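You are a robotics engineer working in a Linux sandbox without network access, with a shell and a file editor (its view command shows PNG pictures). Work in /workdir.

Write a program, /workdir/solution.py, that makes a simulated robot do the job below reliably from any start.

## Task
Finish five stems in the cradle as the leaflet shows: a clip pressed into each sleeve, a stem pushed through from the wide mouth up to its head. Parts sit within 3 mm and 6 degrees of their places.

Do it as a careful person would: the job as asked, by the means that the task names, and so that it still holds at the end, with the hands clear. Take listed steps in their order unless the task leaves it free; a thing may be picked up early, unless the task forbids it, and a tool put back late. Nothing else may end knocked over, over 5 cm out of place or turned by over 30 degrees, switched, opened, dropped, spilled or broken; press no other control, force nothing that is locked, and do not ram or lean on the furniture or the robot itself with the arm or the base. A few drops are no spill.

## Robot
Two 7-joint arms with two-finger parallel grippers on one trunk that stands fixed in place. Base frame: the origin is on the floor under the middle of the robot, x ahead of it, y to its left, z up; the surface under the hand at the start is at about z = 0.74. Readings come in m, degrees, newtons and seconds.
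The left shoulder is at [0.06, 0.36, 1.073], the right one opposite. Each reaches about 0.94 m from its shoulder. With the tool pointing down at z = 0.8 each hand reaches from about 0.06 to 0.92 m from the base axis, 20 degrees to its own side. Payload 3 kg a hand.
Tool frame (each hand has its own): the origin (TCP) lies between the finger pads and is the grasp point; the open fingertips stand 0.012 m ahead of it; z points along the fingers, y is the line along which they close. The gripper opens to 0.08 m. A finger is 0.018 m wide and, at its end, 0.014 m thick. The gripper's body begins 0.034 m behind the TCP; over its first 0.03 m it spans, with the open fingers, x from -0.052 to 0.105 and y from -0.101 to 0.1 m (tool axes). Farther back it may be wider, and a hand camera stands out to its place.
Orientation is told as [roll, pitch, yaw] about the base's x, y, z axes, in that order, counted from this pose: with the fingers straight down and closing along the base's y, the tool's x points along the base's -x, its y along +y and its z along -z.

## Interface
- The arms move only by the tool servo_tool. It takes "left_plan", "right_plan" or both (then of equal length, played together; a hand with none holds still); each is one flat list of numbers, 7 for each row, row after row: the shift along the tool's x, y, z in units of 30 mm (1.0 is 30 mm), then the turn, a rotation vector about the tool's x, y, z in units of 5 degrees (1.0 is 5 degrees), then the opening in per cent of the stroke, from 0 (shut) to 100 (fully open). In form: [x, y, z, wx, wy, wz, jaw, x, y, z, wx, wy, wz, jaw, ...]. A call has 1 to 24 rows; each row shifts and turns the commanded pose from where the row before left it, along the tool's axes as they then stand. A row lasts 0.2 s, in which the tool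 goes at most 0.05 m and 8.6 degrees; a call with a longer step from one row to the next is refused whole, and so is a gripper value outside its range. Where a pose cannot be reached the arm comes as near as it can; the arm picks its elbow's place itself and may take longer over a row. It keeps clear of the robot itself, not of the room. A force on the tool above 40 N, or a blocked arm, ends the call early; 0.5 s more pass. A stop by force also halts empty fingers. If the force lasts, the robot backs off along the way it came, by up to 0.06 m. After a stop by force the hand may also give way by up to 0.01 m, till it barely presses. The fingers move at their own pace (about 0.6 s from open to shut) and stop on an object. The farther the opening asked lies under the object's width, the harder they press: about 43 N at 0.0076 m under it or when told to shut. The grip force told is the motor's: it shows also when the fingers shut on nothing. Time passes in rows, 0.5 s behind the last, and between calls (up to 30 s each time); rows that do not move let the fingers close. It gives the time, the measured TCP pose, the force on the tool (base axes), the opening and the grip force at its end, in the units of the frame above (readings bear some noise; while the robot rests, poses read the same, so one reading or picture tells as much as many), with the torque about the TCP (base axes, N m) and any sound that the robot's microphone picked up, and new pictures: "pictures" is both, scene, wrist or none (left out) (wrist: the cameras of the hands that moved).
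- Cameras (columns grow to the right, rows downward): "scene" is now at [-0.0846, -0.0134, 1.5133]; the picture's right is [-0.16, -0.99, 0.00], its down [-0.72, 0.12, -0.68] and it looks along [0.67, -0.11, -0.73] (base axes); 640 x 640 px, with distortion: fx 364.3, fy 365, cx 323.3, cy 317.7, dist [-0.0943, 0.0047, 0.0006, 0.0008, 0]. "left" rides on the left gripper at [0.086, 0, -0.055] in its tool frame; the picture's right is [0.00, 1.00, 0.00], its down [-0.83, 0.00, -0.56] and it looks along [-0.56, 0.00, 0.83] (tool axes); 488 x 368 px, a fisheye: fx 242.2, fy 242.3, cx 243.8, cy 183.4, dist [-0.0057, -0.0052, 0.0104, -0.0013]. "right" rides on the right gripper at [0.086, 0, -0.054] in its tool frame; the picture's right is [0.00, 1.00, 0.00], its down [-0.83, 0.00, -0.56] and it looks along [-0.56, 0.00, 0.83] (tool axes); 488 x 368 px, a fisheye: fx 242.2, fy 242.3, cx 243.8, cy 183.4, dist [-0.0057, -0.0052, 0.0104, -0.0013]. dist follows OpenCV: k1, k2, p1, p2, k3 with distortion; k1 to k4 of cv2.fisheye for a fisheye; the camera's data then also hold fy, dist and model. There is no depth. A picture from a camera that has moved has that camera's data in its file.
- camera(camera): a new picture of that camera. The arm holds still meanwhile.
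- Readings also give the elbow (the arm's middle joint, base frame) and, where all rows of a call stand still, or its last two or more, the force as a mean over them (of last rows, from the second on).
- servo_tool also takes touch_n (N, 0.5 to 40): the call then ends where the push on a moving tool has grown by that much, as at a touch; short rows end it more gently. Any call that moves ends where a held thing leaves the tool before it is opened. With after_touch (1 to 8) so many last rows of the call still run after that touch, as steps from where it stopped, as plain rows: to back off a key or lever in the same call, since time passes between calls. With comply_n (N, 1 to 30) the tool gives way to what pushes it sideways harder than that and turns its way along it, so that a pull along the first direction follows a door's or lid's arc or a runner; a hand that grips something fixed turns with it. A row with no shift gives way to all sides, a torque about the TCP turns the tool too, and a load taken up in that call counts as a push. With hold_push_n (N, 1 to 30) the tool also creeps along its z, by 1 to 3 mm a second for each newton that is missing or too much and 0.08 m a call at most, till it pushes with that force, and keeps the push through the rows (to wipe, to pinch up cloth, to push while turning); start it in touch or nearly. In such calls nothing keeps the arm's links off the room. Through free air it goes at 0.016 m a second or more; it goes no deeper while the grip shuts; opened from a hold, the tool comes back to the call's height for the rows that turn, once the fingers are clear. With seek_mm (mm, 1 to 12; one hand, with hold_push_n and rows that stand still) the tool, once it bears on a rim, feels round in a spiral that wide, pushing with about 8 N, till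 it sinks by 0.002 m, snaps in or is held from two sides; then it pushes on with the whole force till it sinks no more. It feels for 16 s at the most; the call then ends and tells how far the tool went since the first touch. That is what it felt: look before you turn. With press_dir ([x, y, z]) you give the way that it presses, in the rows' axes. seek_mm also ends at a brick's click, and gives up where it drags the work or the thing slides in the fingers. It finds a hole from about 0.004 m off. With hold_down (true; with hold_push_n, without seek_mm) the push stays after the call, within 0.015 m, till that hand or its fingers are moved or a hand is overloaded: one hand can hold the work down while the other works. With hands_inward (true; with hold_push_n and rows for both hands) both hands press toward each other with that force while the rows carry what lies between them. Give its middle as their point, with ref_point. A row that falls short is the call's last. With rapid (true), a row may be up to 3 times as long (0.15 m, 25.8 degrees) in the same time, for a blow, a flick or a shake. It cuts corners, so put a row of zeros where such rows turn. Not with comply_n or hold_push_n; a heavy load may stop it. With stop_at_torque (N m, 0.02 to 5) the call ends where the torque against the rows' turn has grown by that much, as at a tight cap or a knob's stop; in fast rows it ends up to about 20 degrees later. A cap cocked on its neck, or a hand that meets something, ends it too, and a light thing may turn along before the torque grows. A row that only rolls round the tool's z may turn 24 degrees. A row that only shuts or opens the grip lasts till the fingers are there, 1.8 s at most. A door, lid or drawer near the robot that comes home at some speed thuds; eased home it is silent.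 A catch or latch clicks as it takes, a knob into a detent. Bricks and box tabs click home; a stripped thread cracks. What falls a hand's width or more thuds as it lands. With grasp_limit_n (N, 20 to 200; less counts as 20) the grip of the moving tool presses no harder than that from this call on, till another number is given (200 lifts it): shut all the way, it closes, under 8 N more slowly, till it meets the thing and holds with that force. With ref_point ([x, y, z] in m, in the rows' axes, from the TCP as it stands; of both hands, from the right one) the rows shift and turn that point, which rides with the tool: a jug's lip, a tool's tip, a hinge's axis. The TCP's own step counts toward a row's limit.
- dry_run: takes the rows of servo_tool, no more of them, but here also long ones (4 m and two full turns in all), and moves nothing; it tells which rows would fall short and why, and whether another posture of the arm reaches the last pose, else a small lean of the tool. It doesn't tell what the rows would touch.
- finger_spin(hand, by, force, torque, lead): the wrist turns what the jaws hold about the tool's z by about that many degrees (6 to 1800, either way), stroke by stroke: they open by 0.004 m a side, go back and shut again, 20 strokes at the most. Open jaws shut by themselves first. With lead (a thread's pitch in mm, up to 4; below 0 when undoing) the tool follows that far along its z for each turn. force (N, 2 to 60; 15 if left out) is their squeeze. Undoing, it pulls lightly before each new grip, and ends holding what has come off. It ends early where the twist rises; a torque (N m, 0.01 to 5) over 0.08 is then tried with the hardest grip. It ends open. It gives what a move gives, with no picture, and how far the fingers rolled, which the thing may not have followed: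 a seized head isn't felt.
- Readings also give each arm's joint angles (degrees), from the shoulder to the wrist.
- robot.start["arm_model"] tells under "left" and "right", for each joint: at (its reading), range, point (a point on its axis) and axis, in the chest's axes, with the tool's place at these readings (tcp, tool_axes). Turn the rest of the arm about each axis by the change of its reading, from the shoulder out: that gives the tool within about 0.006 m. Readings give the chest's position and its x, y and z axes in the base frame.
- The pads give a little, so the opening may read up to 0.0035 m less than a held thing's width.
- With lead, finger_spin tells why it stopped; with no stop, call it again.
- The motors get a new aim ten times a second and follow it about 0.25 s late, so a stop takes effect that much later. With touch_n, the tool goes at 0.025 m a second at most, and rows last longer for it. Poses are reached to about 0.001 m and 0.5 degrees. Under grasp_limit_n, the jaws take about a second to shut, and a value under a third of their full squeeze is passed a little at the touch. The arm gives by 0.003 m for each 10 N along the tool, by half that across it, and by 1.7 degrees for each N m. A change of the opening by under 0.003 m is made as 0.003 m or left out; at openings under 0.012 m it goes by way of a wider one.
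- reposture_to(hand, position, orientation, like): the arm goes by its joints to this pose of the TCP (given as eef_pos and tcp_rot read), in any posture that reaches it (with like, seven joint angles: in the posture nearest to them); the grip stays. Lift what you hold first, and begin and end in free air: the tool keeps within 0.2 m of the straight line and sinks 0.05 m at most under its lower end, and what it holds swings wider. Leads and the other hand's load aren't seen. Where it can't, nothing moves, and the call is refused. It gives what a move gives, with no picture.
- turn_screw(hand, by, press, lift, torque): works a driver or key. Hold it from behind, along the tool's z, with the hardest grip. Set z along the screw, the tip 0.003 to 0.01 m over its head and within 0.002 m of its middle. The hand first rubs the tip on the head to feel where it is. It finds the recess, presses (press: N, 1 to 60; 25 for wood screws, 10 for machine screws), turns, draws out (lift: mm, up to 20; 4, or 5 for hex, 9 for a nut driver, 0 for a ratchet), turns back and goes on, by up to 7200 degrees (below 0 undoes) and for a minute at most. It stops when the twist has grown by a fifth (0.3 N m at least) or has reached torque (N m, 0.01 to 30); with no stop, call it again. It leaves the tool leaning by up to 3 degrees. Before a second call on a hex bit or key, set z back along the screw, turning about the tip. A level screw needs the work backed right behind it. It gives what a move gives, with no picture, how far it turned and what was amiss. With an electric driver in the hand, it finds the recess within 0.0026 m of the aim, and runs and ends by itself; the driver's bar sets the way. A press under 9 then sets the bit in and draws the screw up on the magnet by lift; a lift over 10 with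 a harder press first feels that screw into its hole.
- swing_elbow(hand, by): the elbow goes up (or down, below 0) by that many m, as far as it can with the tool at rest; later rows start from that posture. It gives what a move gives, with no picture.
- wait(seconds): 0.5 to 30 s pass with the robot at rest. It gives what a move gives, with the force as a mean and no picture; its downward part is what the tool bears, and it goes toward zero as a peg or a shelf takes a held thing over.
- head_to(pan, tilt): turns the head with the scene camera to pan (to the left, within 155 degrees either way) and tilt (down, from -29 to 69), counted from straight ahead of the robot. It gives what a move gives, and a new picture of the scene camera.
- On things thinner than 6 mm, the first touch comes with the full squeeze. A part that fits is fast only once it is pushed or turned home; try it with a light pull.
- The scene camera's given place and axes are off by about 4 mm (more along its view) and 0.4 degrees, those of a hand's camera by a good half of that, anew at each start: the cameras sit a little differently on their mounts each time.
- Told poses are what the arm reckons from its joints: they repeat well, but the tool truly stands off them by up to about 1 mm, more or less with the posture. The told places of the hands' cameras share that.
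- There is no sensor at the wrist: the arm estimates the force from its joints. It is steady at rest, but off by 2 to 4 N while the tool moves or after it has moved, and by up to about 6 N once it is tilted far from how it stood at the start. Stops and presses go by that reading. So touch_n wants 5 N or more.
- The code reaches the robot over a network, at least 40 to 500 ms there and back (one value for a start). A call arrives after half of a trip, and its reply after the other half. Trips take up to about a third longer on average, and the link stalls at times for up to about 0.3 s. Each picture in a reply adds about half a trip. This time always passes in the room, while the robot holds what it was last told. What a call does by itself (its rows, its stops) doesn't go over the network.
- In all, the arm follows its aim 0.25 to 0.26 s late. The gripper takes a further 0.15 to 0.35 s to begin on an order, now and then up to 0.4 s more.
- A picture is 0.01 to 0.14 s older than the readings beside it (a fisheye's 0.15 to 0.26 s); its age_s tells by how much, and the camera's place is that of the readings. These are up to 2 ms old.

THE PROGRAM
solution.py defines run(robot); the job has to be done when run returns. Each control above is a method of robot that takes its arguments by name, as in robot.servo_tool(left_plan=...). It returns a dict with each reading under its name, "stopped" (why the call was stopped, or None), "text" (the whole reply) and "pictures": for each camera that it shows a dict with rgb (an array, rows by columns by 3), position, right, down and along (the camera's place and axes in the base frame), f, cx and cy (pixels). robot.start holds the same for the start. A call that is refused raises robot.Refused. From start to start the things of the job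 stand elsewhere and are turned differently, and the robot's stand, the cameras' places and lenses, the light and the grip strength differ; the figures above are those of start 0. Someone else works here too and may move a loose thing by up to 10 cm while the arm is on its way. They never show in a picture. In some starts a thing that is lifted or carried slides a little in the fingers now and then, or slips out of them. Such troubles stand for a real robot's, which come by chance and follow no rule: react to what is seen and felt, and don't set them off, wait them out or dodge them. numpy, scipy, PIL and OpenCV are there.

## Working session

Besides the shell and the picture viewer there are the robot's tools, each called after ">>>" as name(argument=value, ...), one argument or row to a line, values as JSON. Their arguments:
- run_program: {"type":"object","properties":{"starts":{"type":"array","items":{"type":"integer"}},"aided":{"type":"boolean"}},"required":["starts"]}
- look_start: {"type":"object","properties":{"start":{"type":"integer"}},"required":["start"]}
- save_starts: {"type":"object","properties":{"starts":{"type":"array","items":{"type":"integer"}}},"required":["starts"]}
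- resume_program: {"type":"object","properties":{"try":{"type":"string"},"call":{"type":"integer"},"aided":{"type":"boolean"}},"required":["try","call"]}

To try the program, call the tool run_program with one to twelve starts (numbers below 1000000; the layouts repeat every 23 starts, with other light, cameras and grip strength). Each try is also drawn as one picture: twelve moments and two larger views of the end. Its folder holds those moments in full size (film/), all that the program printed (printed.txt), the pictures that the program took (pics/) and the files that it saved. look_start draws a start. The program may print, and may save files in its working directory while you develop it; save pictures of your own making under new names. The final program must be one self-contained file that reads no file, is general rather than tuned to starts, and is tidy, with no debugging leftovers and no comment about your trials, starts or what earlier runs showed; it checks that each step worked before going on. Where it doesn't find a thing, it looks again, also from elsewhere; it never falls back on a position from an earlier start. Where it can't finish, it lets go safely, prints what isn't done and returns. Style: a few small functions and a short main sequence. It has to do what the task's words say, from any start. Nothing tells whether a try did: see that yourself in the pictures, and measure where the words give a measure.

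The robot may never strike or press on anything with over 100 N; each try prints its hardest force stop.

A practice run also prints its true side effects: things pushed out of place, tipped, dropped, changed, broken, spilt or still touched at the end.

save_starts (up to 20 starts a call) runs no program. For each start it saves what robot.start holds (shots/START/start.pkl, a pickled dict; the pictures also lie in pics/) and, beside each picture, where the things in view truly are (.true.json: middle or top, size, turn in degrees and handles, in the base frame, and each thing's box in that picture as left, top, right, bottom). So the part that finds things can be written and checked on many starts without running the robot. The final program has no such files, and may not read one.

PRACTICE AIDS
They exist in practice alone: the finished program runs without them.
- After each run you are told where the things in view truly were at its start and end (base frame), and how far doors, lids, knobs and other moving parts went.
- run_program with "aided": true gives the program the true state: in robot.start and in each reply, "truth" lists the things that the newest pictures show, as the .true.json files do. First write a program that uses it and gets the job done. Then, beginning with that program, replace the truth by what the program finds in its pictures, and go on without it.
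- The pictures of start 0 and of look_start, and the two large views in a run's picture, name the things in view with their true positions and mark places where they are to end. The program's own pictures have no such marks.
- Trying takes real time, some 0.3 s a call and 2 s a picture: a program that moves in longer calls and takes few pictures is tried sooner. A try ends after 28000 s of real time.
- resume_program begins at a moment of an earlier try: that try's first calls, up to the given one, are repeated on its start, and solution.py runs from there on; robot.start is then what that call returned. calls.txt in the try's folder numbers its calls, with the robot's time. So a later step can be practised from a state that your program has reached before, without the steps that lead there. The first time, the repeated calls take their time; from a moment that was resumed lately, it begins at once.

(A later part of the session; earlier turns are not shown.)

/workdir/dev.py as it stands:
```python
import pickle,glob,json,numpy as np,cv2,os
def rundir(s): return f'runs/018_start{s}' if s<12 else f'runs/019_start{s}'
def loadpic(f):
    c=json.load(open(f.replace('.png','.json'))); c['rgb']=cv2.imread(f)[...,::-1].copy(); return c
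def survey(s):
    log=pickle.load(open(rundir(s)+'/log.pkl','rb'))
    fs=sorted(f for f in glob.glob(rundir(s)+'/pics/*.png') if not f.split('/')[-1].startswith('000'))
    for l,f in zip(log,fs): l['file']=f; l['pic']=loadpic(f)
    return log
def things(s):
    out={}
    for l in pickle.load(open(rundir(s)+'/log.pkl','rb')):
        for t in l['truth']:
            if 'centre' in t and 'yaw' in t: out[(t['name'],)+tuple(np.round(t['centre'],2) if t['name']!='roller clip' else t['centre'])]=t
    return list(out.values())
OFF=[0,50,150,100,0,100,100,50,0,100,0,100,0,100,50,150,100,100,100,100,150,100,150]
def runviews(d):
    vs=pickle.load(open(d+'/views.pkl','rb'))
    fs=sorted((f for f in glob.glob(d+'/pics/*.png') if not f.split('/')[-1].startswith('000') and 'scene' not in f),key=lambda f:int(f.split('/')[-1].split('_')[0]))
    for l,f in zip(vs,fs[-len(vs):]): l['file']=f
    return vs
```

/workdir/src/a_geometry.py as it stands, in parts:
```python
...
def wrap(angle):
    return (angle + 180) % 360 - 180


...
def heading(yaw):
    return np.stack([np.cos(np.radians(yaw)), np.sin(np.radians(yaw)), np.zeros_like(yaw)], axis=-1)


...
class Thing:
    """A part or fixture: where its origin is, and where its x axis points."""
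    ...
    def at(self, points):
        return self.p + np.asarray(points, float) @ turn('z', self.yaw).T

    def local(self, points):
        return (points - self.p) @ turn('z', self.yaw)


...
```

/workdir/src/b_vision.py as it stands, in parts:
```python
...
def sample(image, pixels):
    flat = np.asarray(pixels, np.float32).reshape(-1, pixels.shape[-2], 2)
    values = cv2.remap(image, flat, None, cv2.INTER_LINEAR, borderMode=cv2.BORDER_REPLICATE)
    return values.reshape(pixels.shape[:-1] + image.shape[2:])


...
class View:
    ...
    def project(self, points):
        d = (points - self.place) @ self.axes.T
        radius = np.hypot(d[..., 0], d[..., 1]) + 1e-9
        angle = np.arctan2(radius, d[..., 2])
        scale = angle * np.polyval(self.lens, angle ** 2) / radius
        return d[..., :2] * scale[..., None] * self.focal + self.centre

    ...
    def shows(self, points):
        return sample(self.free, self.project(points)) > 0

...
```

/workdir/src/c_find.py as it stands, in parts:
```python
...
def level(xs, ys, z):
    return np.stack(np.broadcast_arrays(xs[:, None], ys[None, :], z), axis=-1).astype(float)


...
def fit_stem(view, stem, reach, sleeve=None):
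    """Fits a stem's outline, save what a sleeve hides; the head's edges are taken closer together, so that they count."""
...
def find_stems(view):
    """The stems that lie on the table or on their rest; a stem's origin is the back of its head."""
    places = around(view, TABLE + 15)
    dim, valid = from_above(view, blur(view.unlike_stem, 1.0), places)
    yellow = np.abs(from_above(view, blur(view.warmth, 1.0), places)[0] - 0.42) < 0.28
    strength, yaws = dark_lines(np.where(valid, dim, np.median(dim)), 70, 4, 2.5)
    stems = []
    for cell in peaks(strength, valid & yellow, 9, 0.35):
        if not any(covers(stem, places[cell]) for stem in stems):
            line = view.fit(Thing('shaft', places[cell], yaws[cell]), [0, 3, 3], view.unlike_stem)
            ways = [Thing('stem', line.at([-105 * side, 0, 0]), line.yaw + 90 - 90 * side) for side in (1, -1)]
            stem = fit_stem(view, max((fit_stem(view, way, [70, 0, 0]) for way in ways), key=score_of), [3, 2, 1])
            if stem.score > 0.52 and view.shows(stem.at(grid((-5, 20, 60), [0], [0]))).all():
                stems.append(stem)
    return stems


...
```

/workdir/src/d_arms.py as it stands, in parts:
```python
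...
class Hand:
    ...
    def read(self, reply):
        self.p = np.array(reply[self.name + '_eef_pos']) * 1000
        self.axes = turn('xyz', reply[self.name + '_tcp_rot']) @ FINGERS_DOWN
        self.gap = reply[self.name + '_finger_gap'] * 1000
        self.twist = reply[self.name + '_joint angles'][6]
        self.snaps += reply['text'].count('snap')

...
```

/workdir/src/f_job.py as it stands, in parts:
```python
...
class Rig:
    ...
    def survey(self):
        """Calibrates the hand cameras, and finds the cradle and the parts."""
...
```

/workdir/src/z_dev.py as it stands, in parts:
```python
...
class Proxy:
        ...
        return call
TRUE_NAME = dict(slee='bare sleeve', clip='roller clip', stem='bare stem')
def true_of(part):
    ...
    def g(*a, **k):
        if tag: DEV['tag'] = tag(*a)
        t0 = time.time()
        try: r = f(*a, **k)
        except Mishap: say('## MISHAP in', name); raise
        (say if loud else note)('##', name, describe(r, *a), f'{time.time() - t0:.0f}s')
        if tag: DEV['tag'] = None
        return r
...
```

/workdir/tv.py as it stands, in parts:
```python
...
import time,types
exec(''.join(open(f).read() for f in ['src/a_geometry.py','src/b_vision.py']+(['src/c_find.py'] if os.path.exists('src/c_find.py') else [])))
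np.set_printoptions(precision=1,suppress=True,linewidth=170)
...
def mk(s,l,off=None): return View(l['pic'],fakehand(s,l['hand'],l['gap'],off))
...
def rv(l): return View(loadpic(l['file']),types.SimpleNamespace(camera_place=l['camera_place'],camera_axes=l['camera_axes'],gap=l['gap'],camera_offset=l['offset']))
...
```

View /workdir/tmp/m.png

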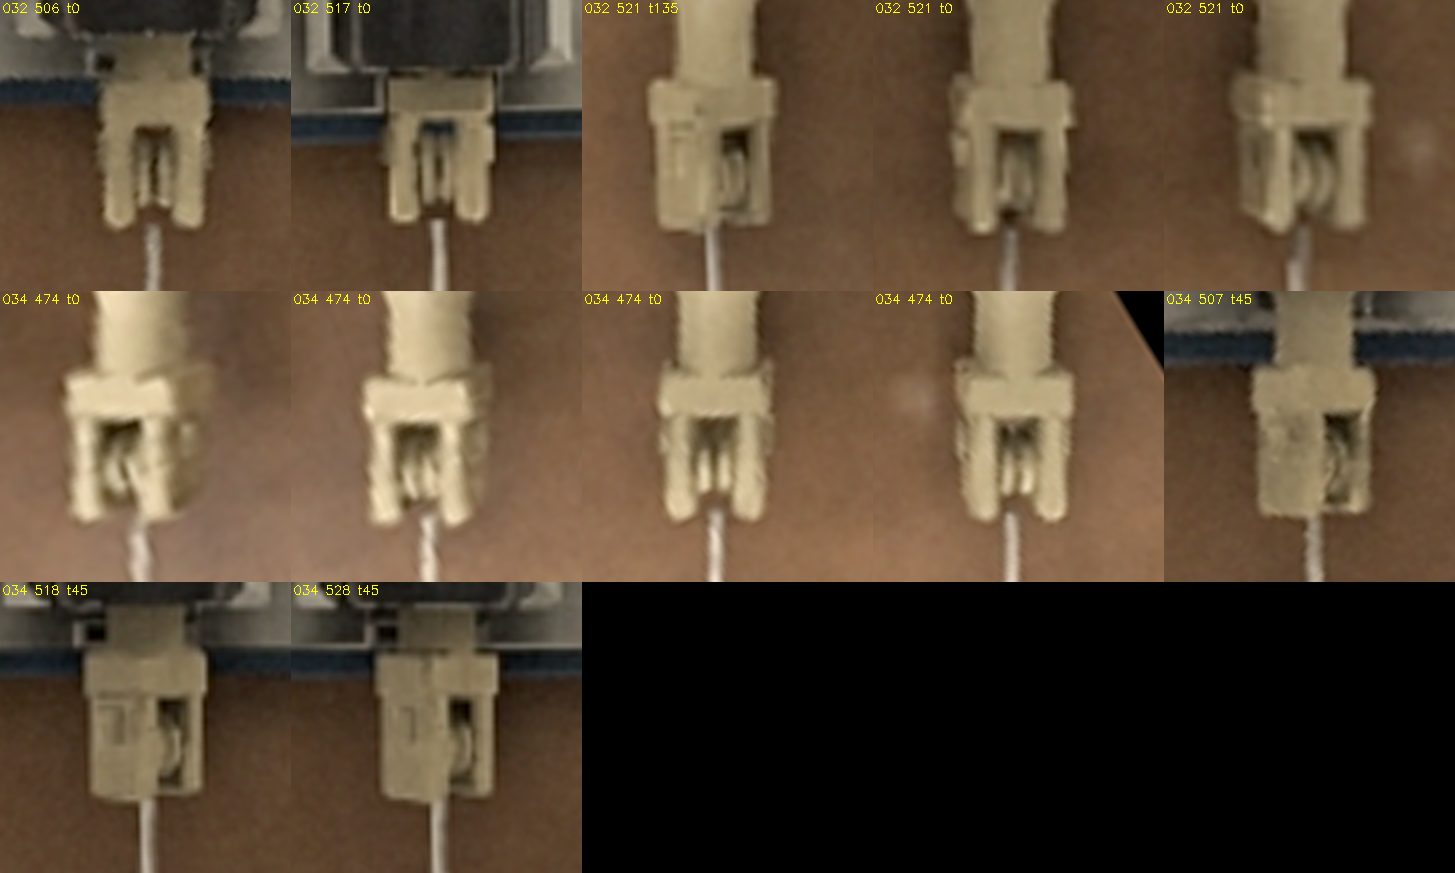

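```bash
cd /workdir && cat > t20.py <<'E'
from tv import *
for d,calls in (('032_start14',(506,517,521,472)),('034_start14',(471,507,518,528)),('031_start14',(521,))):
    for l in runviews('runs/'+d):
        if l['call'] in calls:
            v=rv(l)
            for t in l['truth']:
                if t['name']=='bare stem':
                    s=Thing('stem',np.array(t['centre'])*1000-101.5*heading(t['yaw']),t['yaw'])
                    if not v.shows(s.p[None]).all() or np.linalg.norm(s.p-v.place)>225: continue
                    s=fit_stem(v,s,[2,2,1],Thing('sleeve',np.array([860,-16,775.]),90) if s.p[2]>770 else None)
                    ys=np.arange(-4.5,4.6,0.75)
                    prof=sample(v.colour[...,1],v.project(s.at(level(np.arange(1,10.),ys,3.5)))).mean(0)
                    lp=s.local(v.place)
                    print(d[:3],l['call'],f"t{t['tilt']:3d} s{s.score:.2f} view {np.degrees(np.arctan2(lp[1],lp[2])):4.0f} d{np.linalg.norm(lp):.0f}",np.round((prof-prof.max())*100).astype(int))
E
python t20.py; cat > t21.py <<'E'
from tv import *
import sys
src=open('src/c_find.py').read().replace('stem.score > 0.52','stem.score > 0.35'); exec(src)
for s in map(int,sys.argv[1:]):
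    T=[t for t in things(s) if t['name']=='bare stem']; good=[];bad=[]
    for l in survey(s):
        v=mk(s,l)
        if v.place[1]>50 : continue
        for st in find_stems(v):
            e=min(np.linalg.norm((st.at([101.5,0,0])-np.array(t['centre'])*1000)[:2])+abs(wrap(st.yaw-t['yaw'])) for t in T)
            (good if e<6 else bad).append((round(st.score,2),round(e)))
    print(s,'good',len(good),sorted(float(g[0]) for g in good)[:6],'bad',[(float(a),b) for a,b in bad],flush=True)
E
(python t21.py 0 1 2 3 4 5 6 7 8 9 10 11 > tmp/a.txt &  python t21.py 12 13 14 15 16 17 18 19 20 21 22 > tmp/b.txt; wait); cat tmp/a.txt tmp/b.txt
```

```text
032 472 t  0 s0.63 view   -1 d136 [-12  -6  -8 -23 -46 -46 -46 -49 -46 -36 -12   0  -4]
032 472 t  0 s0.65 view   13 d139 [  0  -2 -19 -49 -54 -52 -70 -58 -53 -30  -9  -8 -18]
032 472 t  0 s0.60 view   26 d150 [ -7   0 -11 -37 -51 -47 -55 -54 -48 -27  -4  -2 -11]
032 472 t  0 s0.60 view   36 d168 [ -6   0 -13 -42 -60 -61 -65 -65 -49 -21  -5  -5 -18]
032 472 t  0 s0.49 view   45 d189 [ -6   0  -9 -29 -52 -62 -62 -56 -41 -21  -5  -4 -13]
032 506 t  0 s0.62 view    1 d122 [ -3   0  -8 -35 -46 -61 -95 -54 -51 -39 -14 -10  -7]
032 517 t  0 s0.61 view    1 d121 [  0  -1  -3  -6 -34 -43 -69 -57 -40 -67 -20  -1  -2]
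032 521 t135 s0.64 view   -5 d137 [-39 -70 -69 -64 -53 -33 -14  -1   0  -1   0  -2  -3]
032 521 t  0 s0.64 view   13 d140 [ -6  -6 -22 -48 -60 -57 -62 -58 -55 -33  -7   0  -9]
032 521 t  0 s0.61 view   25 d152 [-16  -9 -19 -44 -63 -63 -63 -61 -53 -35  -6   0 -13]
032 521 t 45 s0.41 view   39 d186 [-71 -73 -69 -49 -19  -2  -2  -1  -1   0   0  -1  -3]
034 471 t  0 s0.54 view  -20 d221 [-13  -1  -4 -17 -31 -44 -50 -51 -45 -27  -6   0 -13]
034 471 t  0 s0.65 view  -11 d213 [-17   0   0 -16 -33 -45 -50 -49 -43 -28  -9  -2 -11]
034 471 t  0 s0.67 view   -1 d210 [-16  -3   0  -9 -25 -33 -37 -40 -40 -28 -12  -6 -18]
034 471 t  0 s0.69 view    9 d213 [-10   0 -10 -33 -52 -61 -64 -60 -49 -35 -16  -4  -1]
034 471 t  0 s0.68 view   19 d220 [-19  -9 -10 -21 -32 -42 -47 -43 -36 -24  -8   0  -5]
034 507 t 45 s0.62 view    1 d121 [-26 -49 -57 -58 -44  -8   0  -5 -12 -17 -14 -11 -11]
034 518 t 45 s0.65 view    1 d122 [-26 -59 -66 -64 -41  -4   0  -6 -11 -13 -19 -12  -6]
034 528 t 45 s0.68 view    1 d123 [-15 -51 -67 -70 -42  -3   0  -4  -8 -13 -14 -10  -8]
031 521 t  0 s0.66 view   -3 d134 [ -9  -1 -10 -35 -41 -46 -55 -45 -37 -31 -12   0   0]
031 521 t 90 s0.50 view    5 d135 [ -8  -3  -4  -5  -1   0  -3  -6  -3  -4 -12 -45 -87]
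031 521 t  0 s0.61 view   26 d149 [ -4   0 -17 -44 -57 -53 -62 -66 -51 -27  -3  -2 -11]
031 521 t  0 s0.57 view   36 d164 [ -3   0 -16 -43 -59 -60 -70 -72 -49 -19  -1  -2 -13]
0 good 12 [0.5799999833106995, 0.6100000143051147, 0.6200000047683716, 0.6200000047683716, 0.6299999952316284, 0.6299999952316284] bad [(0.4399999976158142, 163), (0.3499999940395355, 162)]
1 good 13 [0.5099999904632568, 0.5799999833106995, 0.5899999737739563, 0.5899999737739563, 0.6000000238418579, 0.6200000047683716] bad [(0.5, 181), (0.4399999976158142, 158), (0.41999998688697815, 61)]
2 good 16 [0.4000000059604645, 0.4000000059604645, 0.44999998807907104, 0.5, 0.5899999737739563, 0.5899999737739563] bad [(0.38999998569488525, 11), (0.4300000071525574, 134), (0.41999998688697815, 52)]
3 good 17 [0.47999998927116394, 0.47999998927116394, 0.5099999904632568, 0.5199999809265137, 0.5299999713897705, 0.550000011920929] bad [(0.38999998569488525, 211), (0.4300000071525574, 52), (0.3700000047683716, 160), (0.4699999988079071, 181)]
4 good 16 [0.47999998927116394, 0.5600000023841858, 0.5600000023841858, 0.5699999928474426, 0.5799999833106995, 0.5799999833106995] bad [(0.3499999940395355, 129), (0.5699999928474426, 11)]
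5 good 11 [0.5600000023841858, 0.5699999928474426, 0.5699999928474426, 0.6000000238418579, 0.6000000238418579, 0.6100000143051147] bad [(0.47999998927116394, 12), (0.47999998927116394, 57), (0.5199999809265137, 8)]
6 good 16 [0.41999998688697815, 0.46000000834465027, 0.550000011920929, 0.5899999737739563, 0.6200000047683716, 0.6299999952316284] bad [(0.4099999964237213, 160), (0.5899999737739563, 11), (0.36000001430511475, 130), (0.46000000834465027, 55)]
7 good 17 [0.44999998807907104, 0.47999998927116394, 0.5199999809265137, 0.5400000214576721, 0.550000011920929, 0.5699999928474426] bad [(0.3499999940395355, 135), (0.4399999976158142, 269), (0.38999998569488525, 158), (0.4099999964237213, 264), (0.36000001430511475, 303)]
8 good 9 [0.5299999713897705, 0.550000011920929, 0.5699999928474426, 0.5799999833106995, 0.6100000143051147, 0.6200000047683716] bad [(0.4000000059604645, 425), (0.36000001430511475, 188), (0.3700000047683716, 159)]
9 good 16 [0.49000000953674316, 0.5, 0.5, 0.5099999904632568, 0.5600000023841858, 0.5600000023841858] bad [(0.4699999988079071, 158), (0.3799999952316284, 130)]
10 good 9 [0.5799999833106995, 0.6000000238418579, 0.6299999952316284, 0.6299999952316284, 0.6600000262260437, 0.6800000071525574] bad []
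11 good 15 [0.46000000834465027, 0.5199999809265137, 0.5600000023841858, 0.6000000238418579, 0.6100000143051147, 0.6200000047683716] bad [(0.36000001430511475, 217), (0.4399999976158142, 360), (0.41999998688697815, 255), (0.5199999809265137, 13), (0.41999998688697815, 239)]
12 good 13 [0.5199999809265137, 0.5400000214576721, 0.550000011920929, 0.5600000023841858, 0.6200000047683716, 0.6299999952316284] bad [(0.5299999713897705, 54), (0.3700000047683716, 345), (0.4699999988079071, 55), (0.3799999952316284, 332)]
13 good 14 [0.4399999976158142, 0.5600000023841858, 0.6100000143051147, 0.6200000047683716, 0.6200000047683716, 0.6499999761581421] bad [(0.3799999952316284, 134), (0.41999998688697815, 228), (0.3499999940395355, 131)]
14 good 12 [0.5899999737739563, 0.6399999856948853, 0.6499999761581421, 0.6600000262260437, 0.6800000071525574, 0.699999988079071] bad [(0.4399999976158142, 248), (0.5600000023841858, 11), (0.3799999952316284, 233), (0.4099999964237213, 181), (0.36000001430511475, 248)]
15 good 14 [0.5299999713897705, 0.5799999833106995, 0.5899999737739563, 0.6000000238418579, 0.6000000238418579, 0.6100000143051147] bad [(0.47999998927116394, 12), (0.4000000059604645, 12)]
16 good 13 [0.550000011920929, 0.6399999856948853, 0.6399999856948853, 0.6499999761581421, 0.6499999761581421, 0.6700000166893005] bad [(0.4399999976158142, 12), (0.3499999940395355, 131)]
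17 good 17 [0.46000000834465027, 0.5, 0.5099999904632568, 0.5199999809265137, 0.550000011920929, 0.5799999833106995] bad [(0.38999998569488525, 189), (0.4399999976158142, 55)]
18 good 14 [0.5699999928474426, 0.6399999856948853, 0.6499999761581421, 0.6499999761581421, 0.6600000262260437, 0.6600000262260437] bad [(0.4399999976158142, 395), (0.3700000047683716, 282), (0.4399999976158142, 145), (0.46000000834465027, 11), (0.36000001430511475, 219)]
19 good 14 [0.4300000071525574, 0.5, 0.6299999952316284, 0.6399999856948853, 0.6600000262260437, 0.6700000166893005] bad [(0.4300000071525574, 180), (0.4399999976158142, 159), (0.3700000047683716, 132)]
20 good 14 [0.44999998807907104, 0.49000000953674316, 0.550000011920929, 0.5799999833106995, 0.5899999737739563, 0.5899999737739563] bad [(0.36000001430511475, 130), (0.4300000071525574, 12)]
21 good 15 [0.4699999988079071, 0.5600000023841858, 0.6000000238418579, 0.6200000047683716, 0.6299999952316284, 0.6399999856948853] bad [(0.5099999904632568, 406), (0.41999998688697815, 262)]
22 good 13 [0.4300000071525574, 0.5899999737739563, 0.6100000143051147, 0.6100000143051147, 0.6299999952316284, 0.6399999856948853] bad [(0.41999998688697815, 10), (0.38999998569488525, 135), (0.38999998569488525, 10)]
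```

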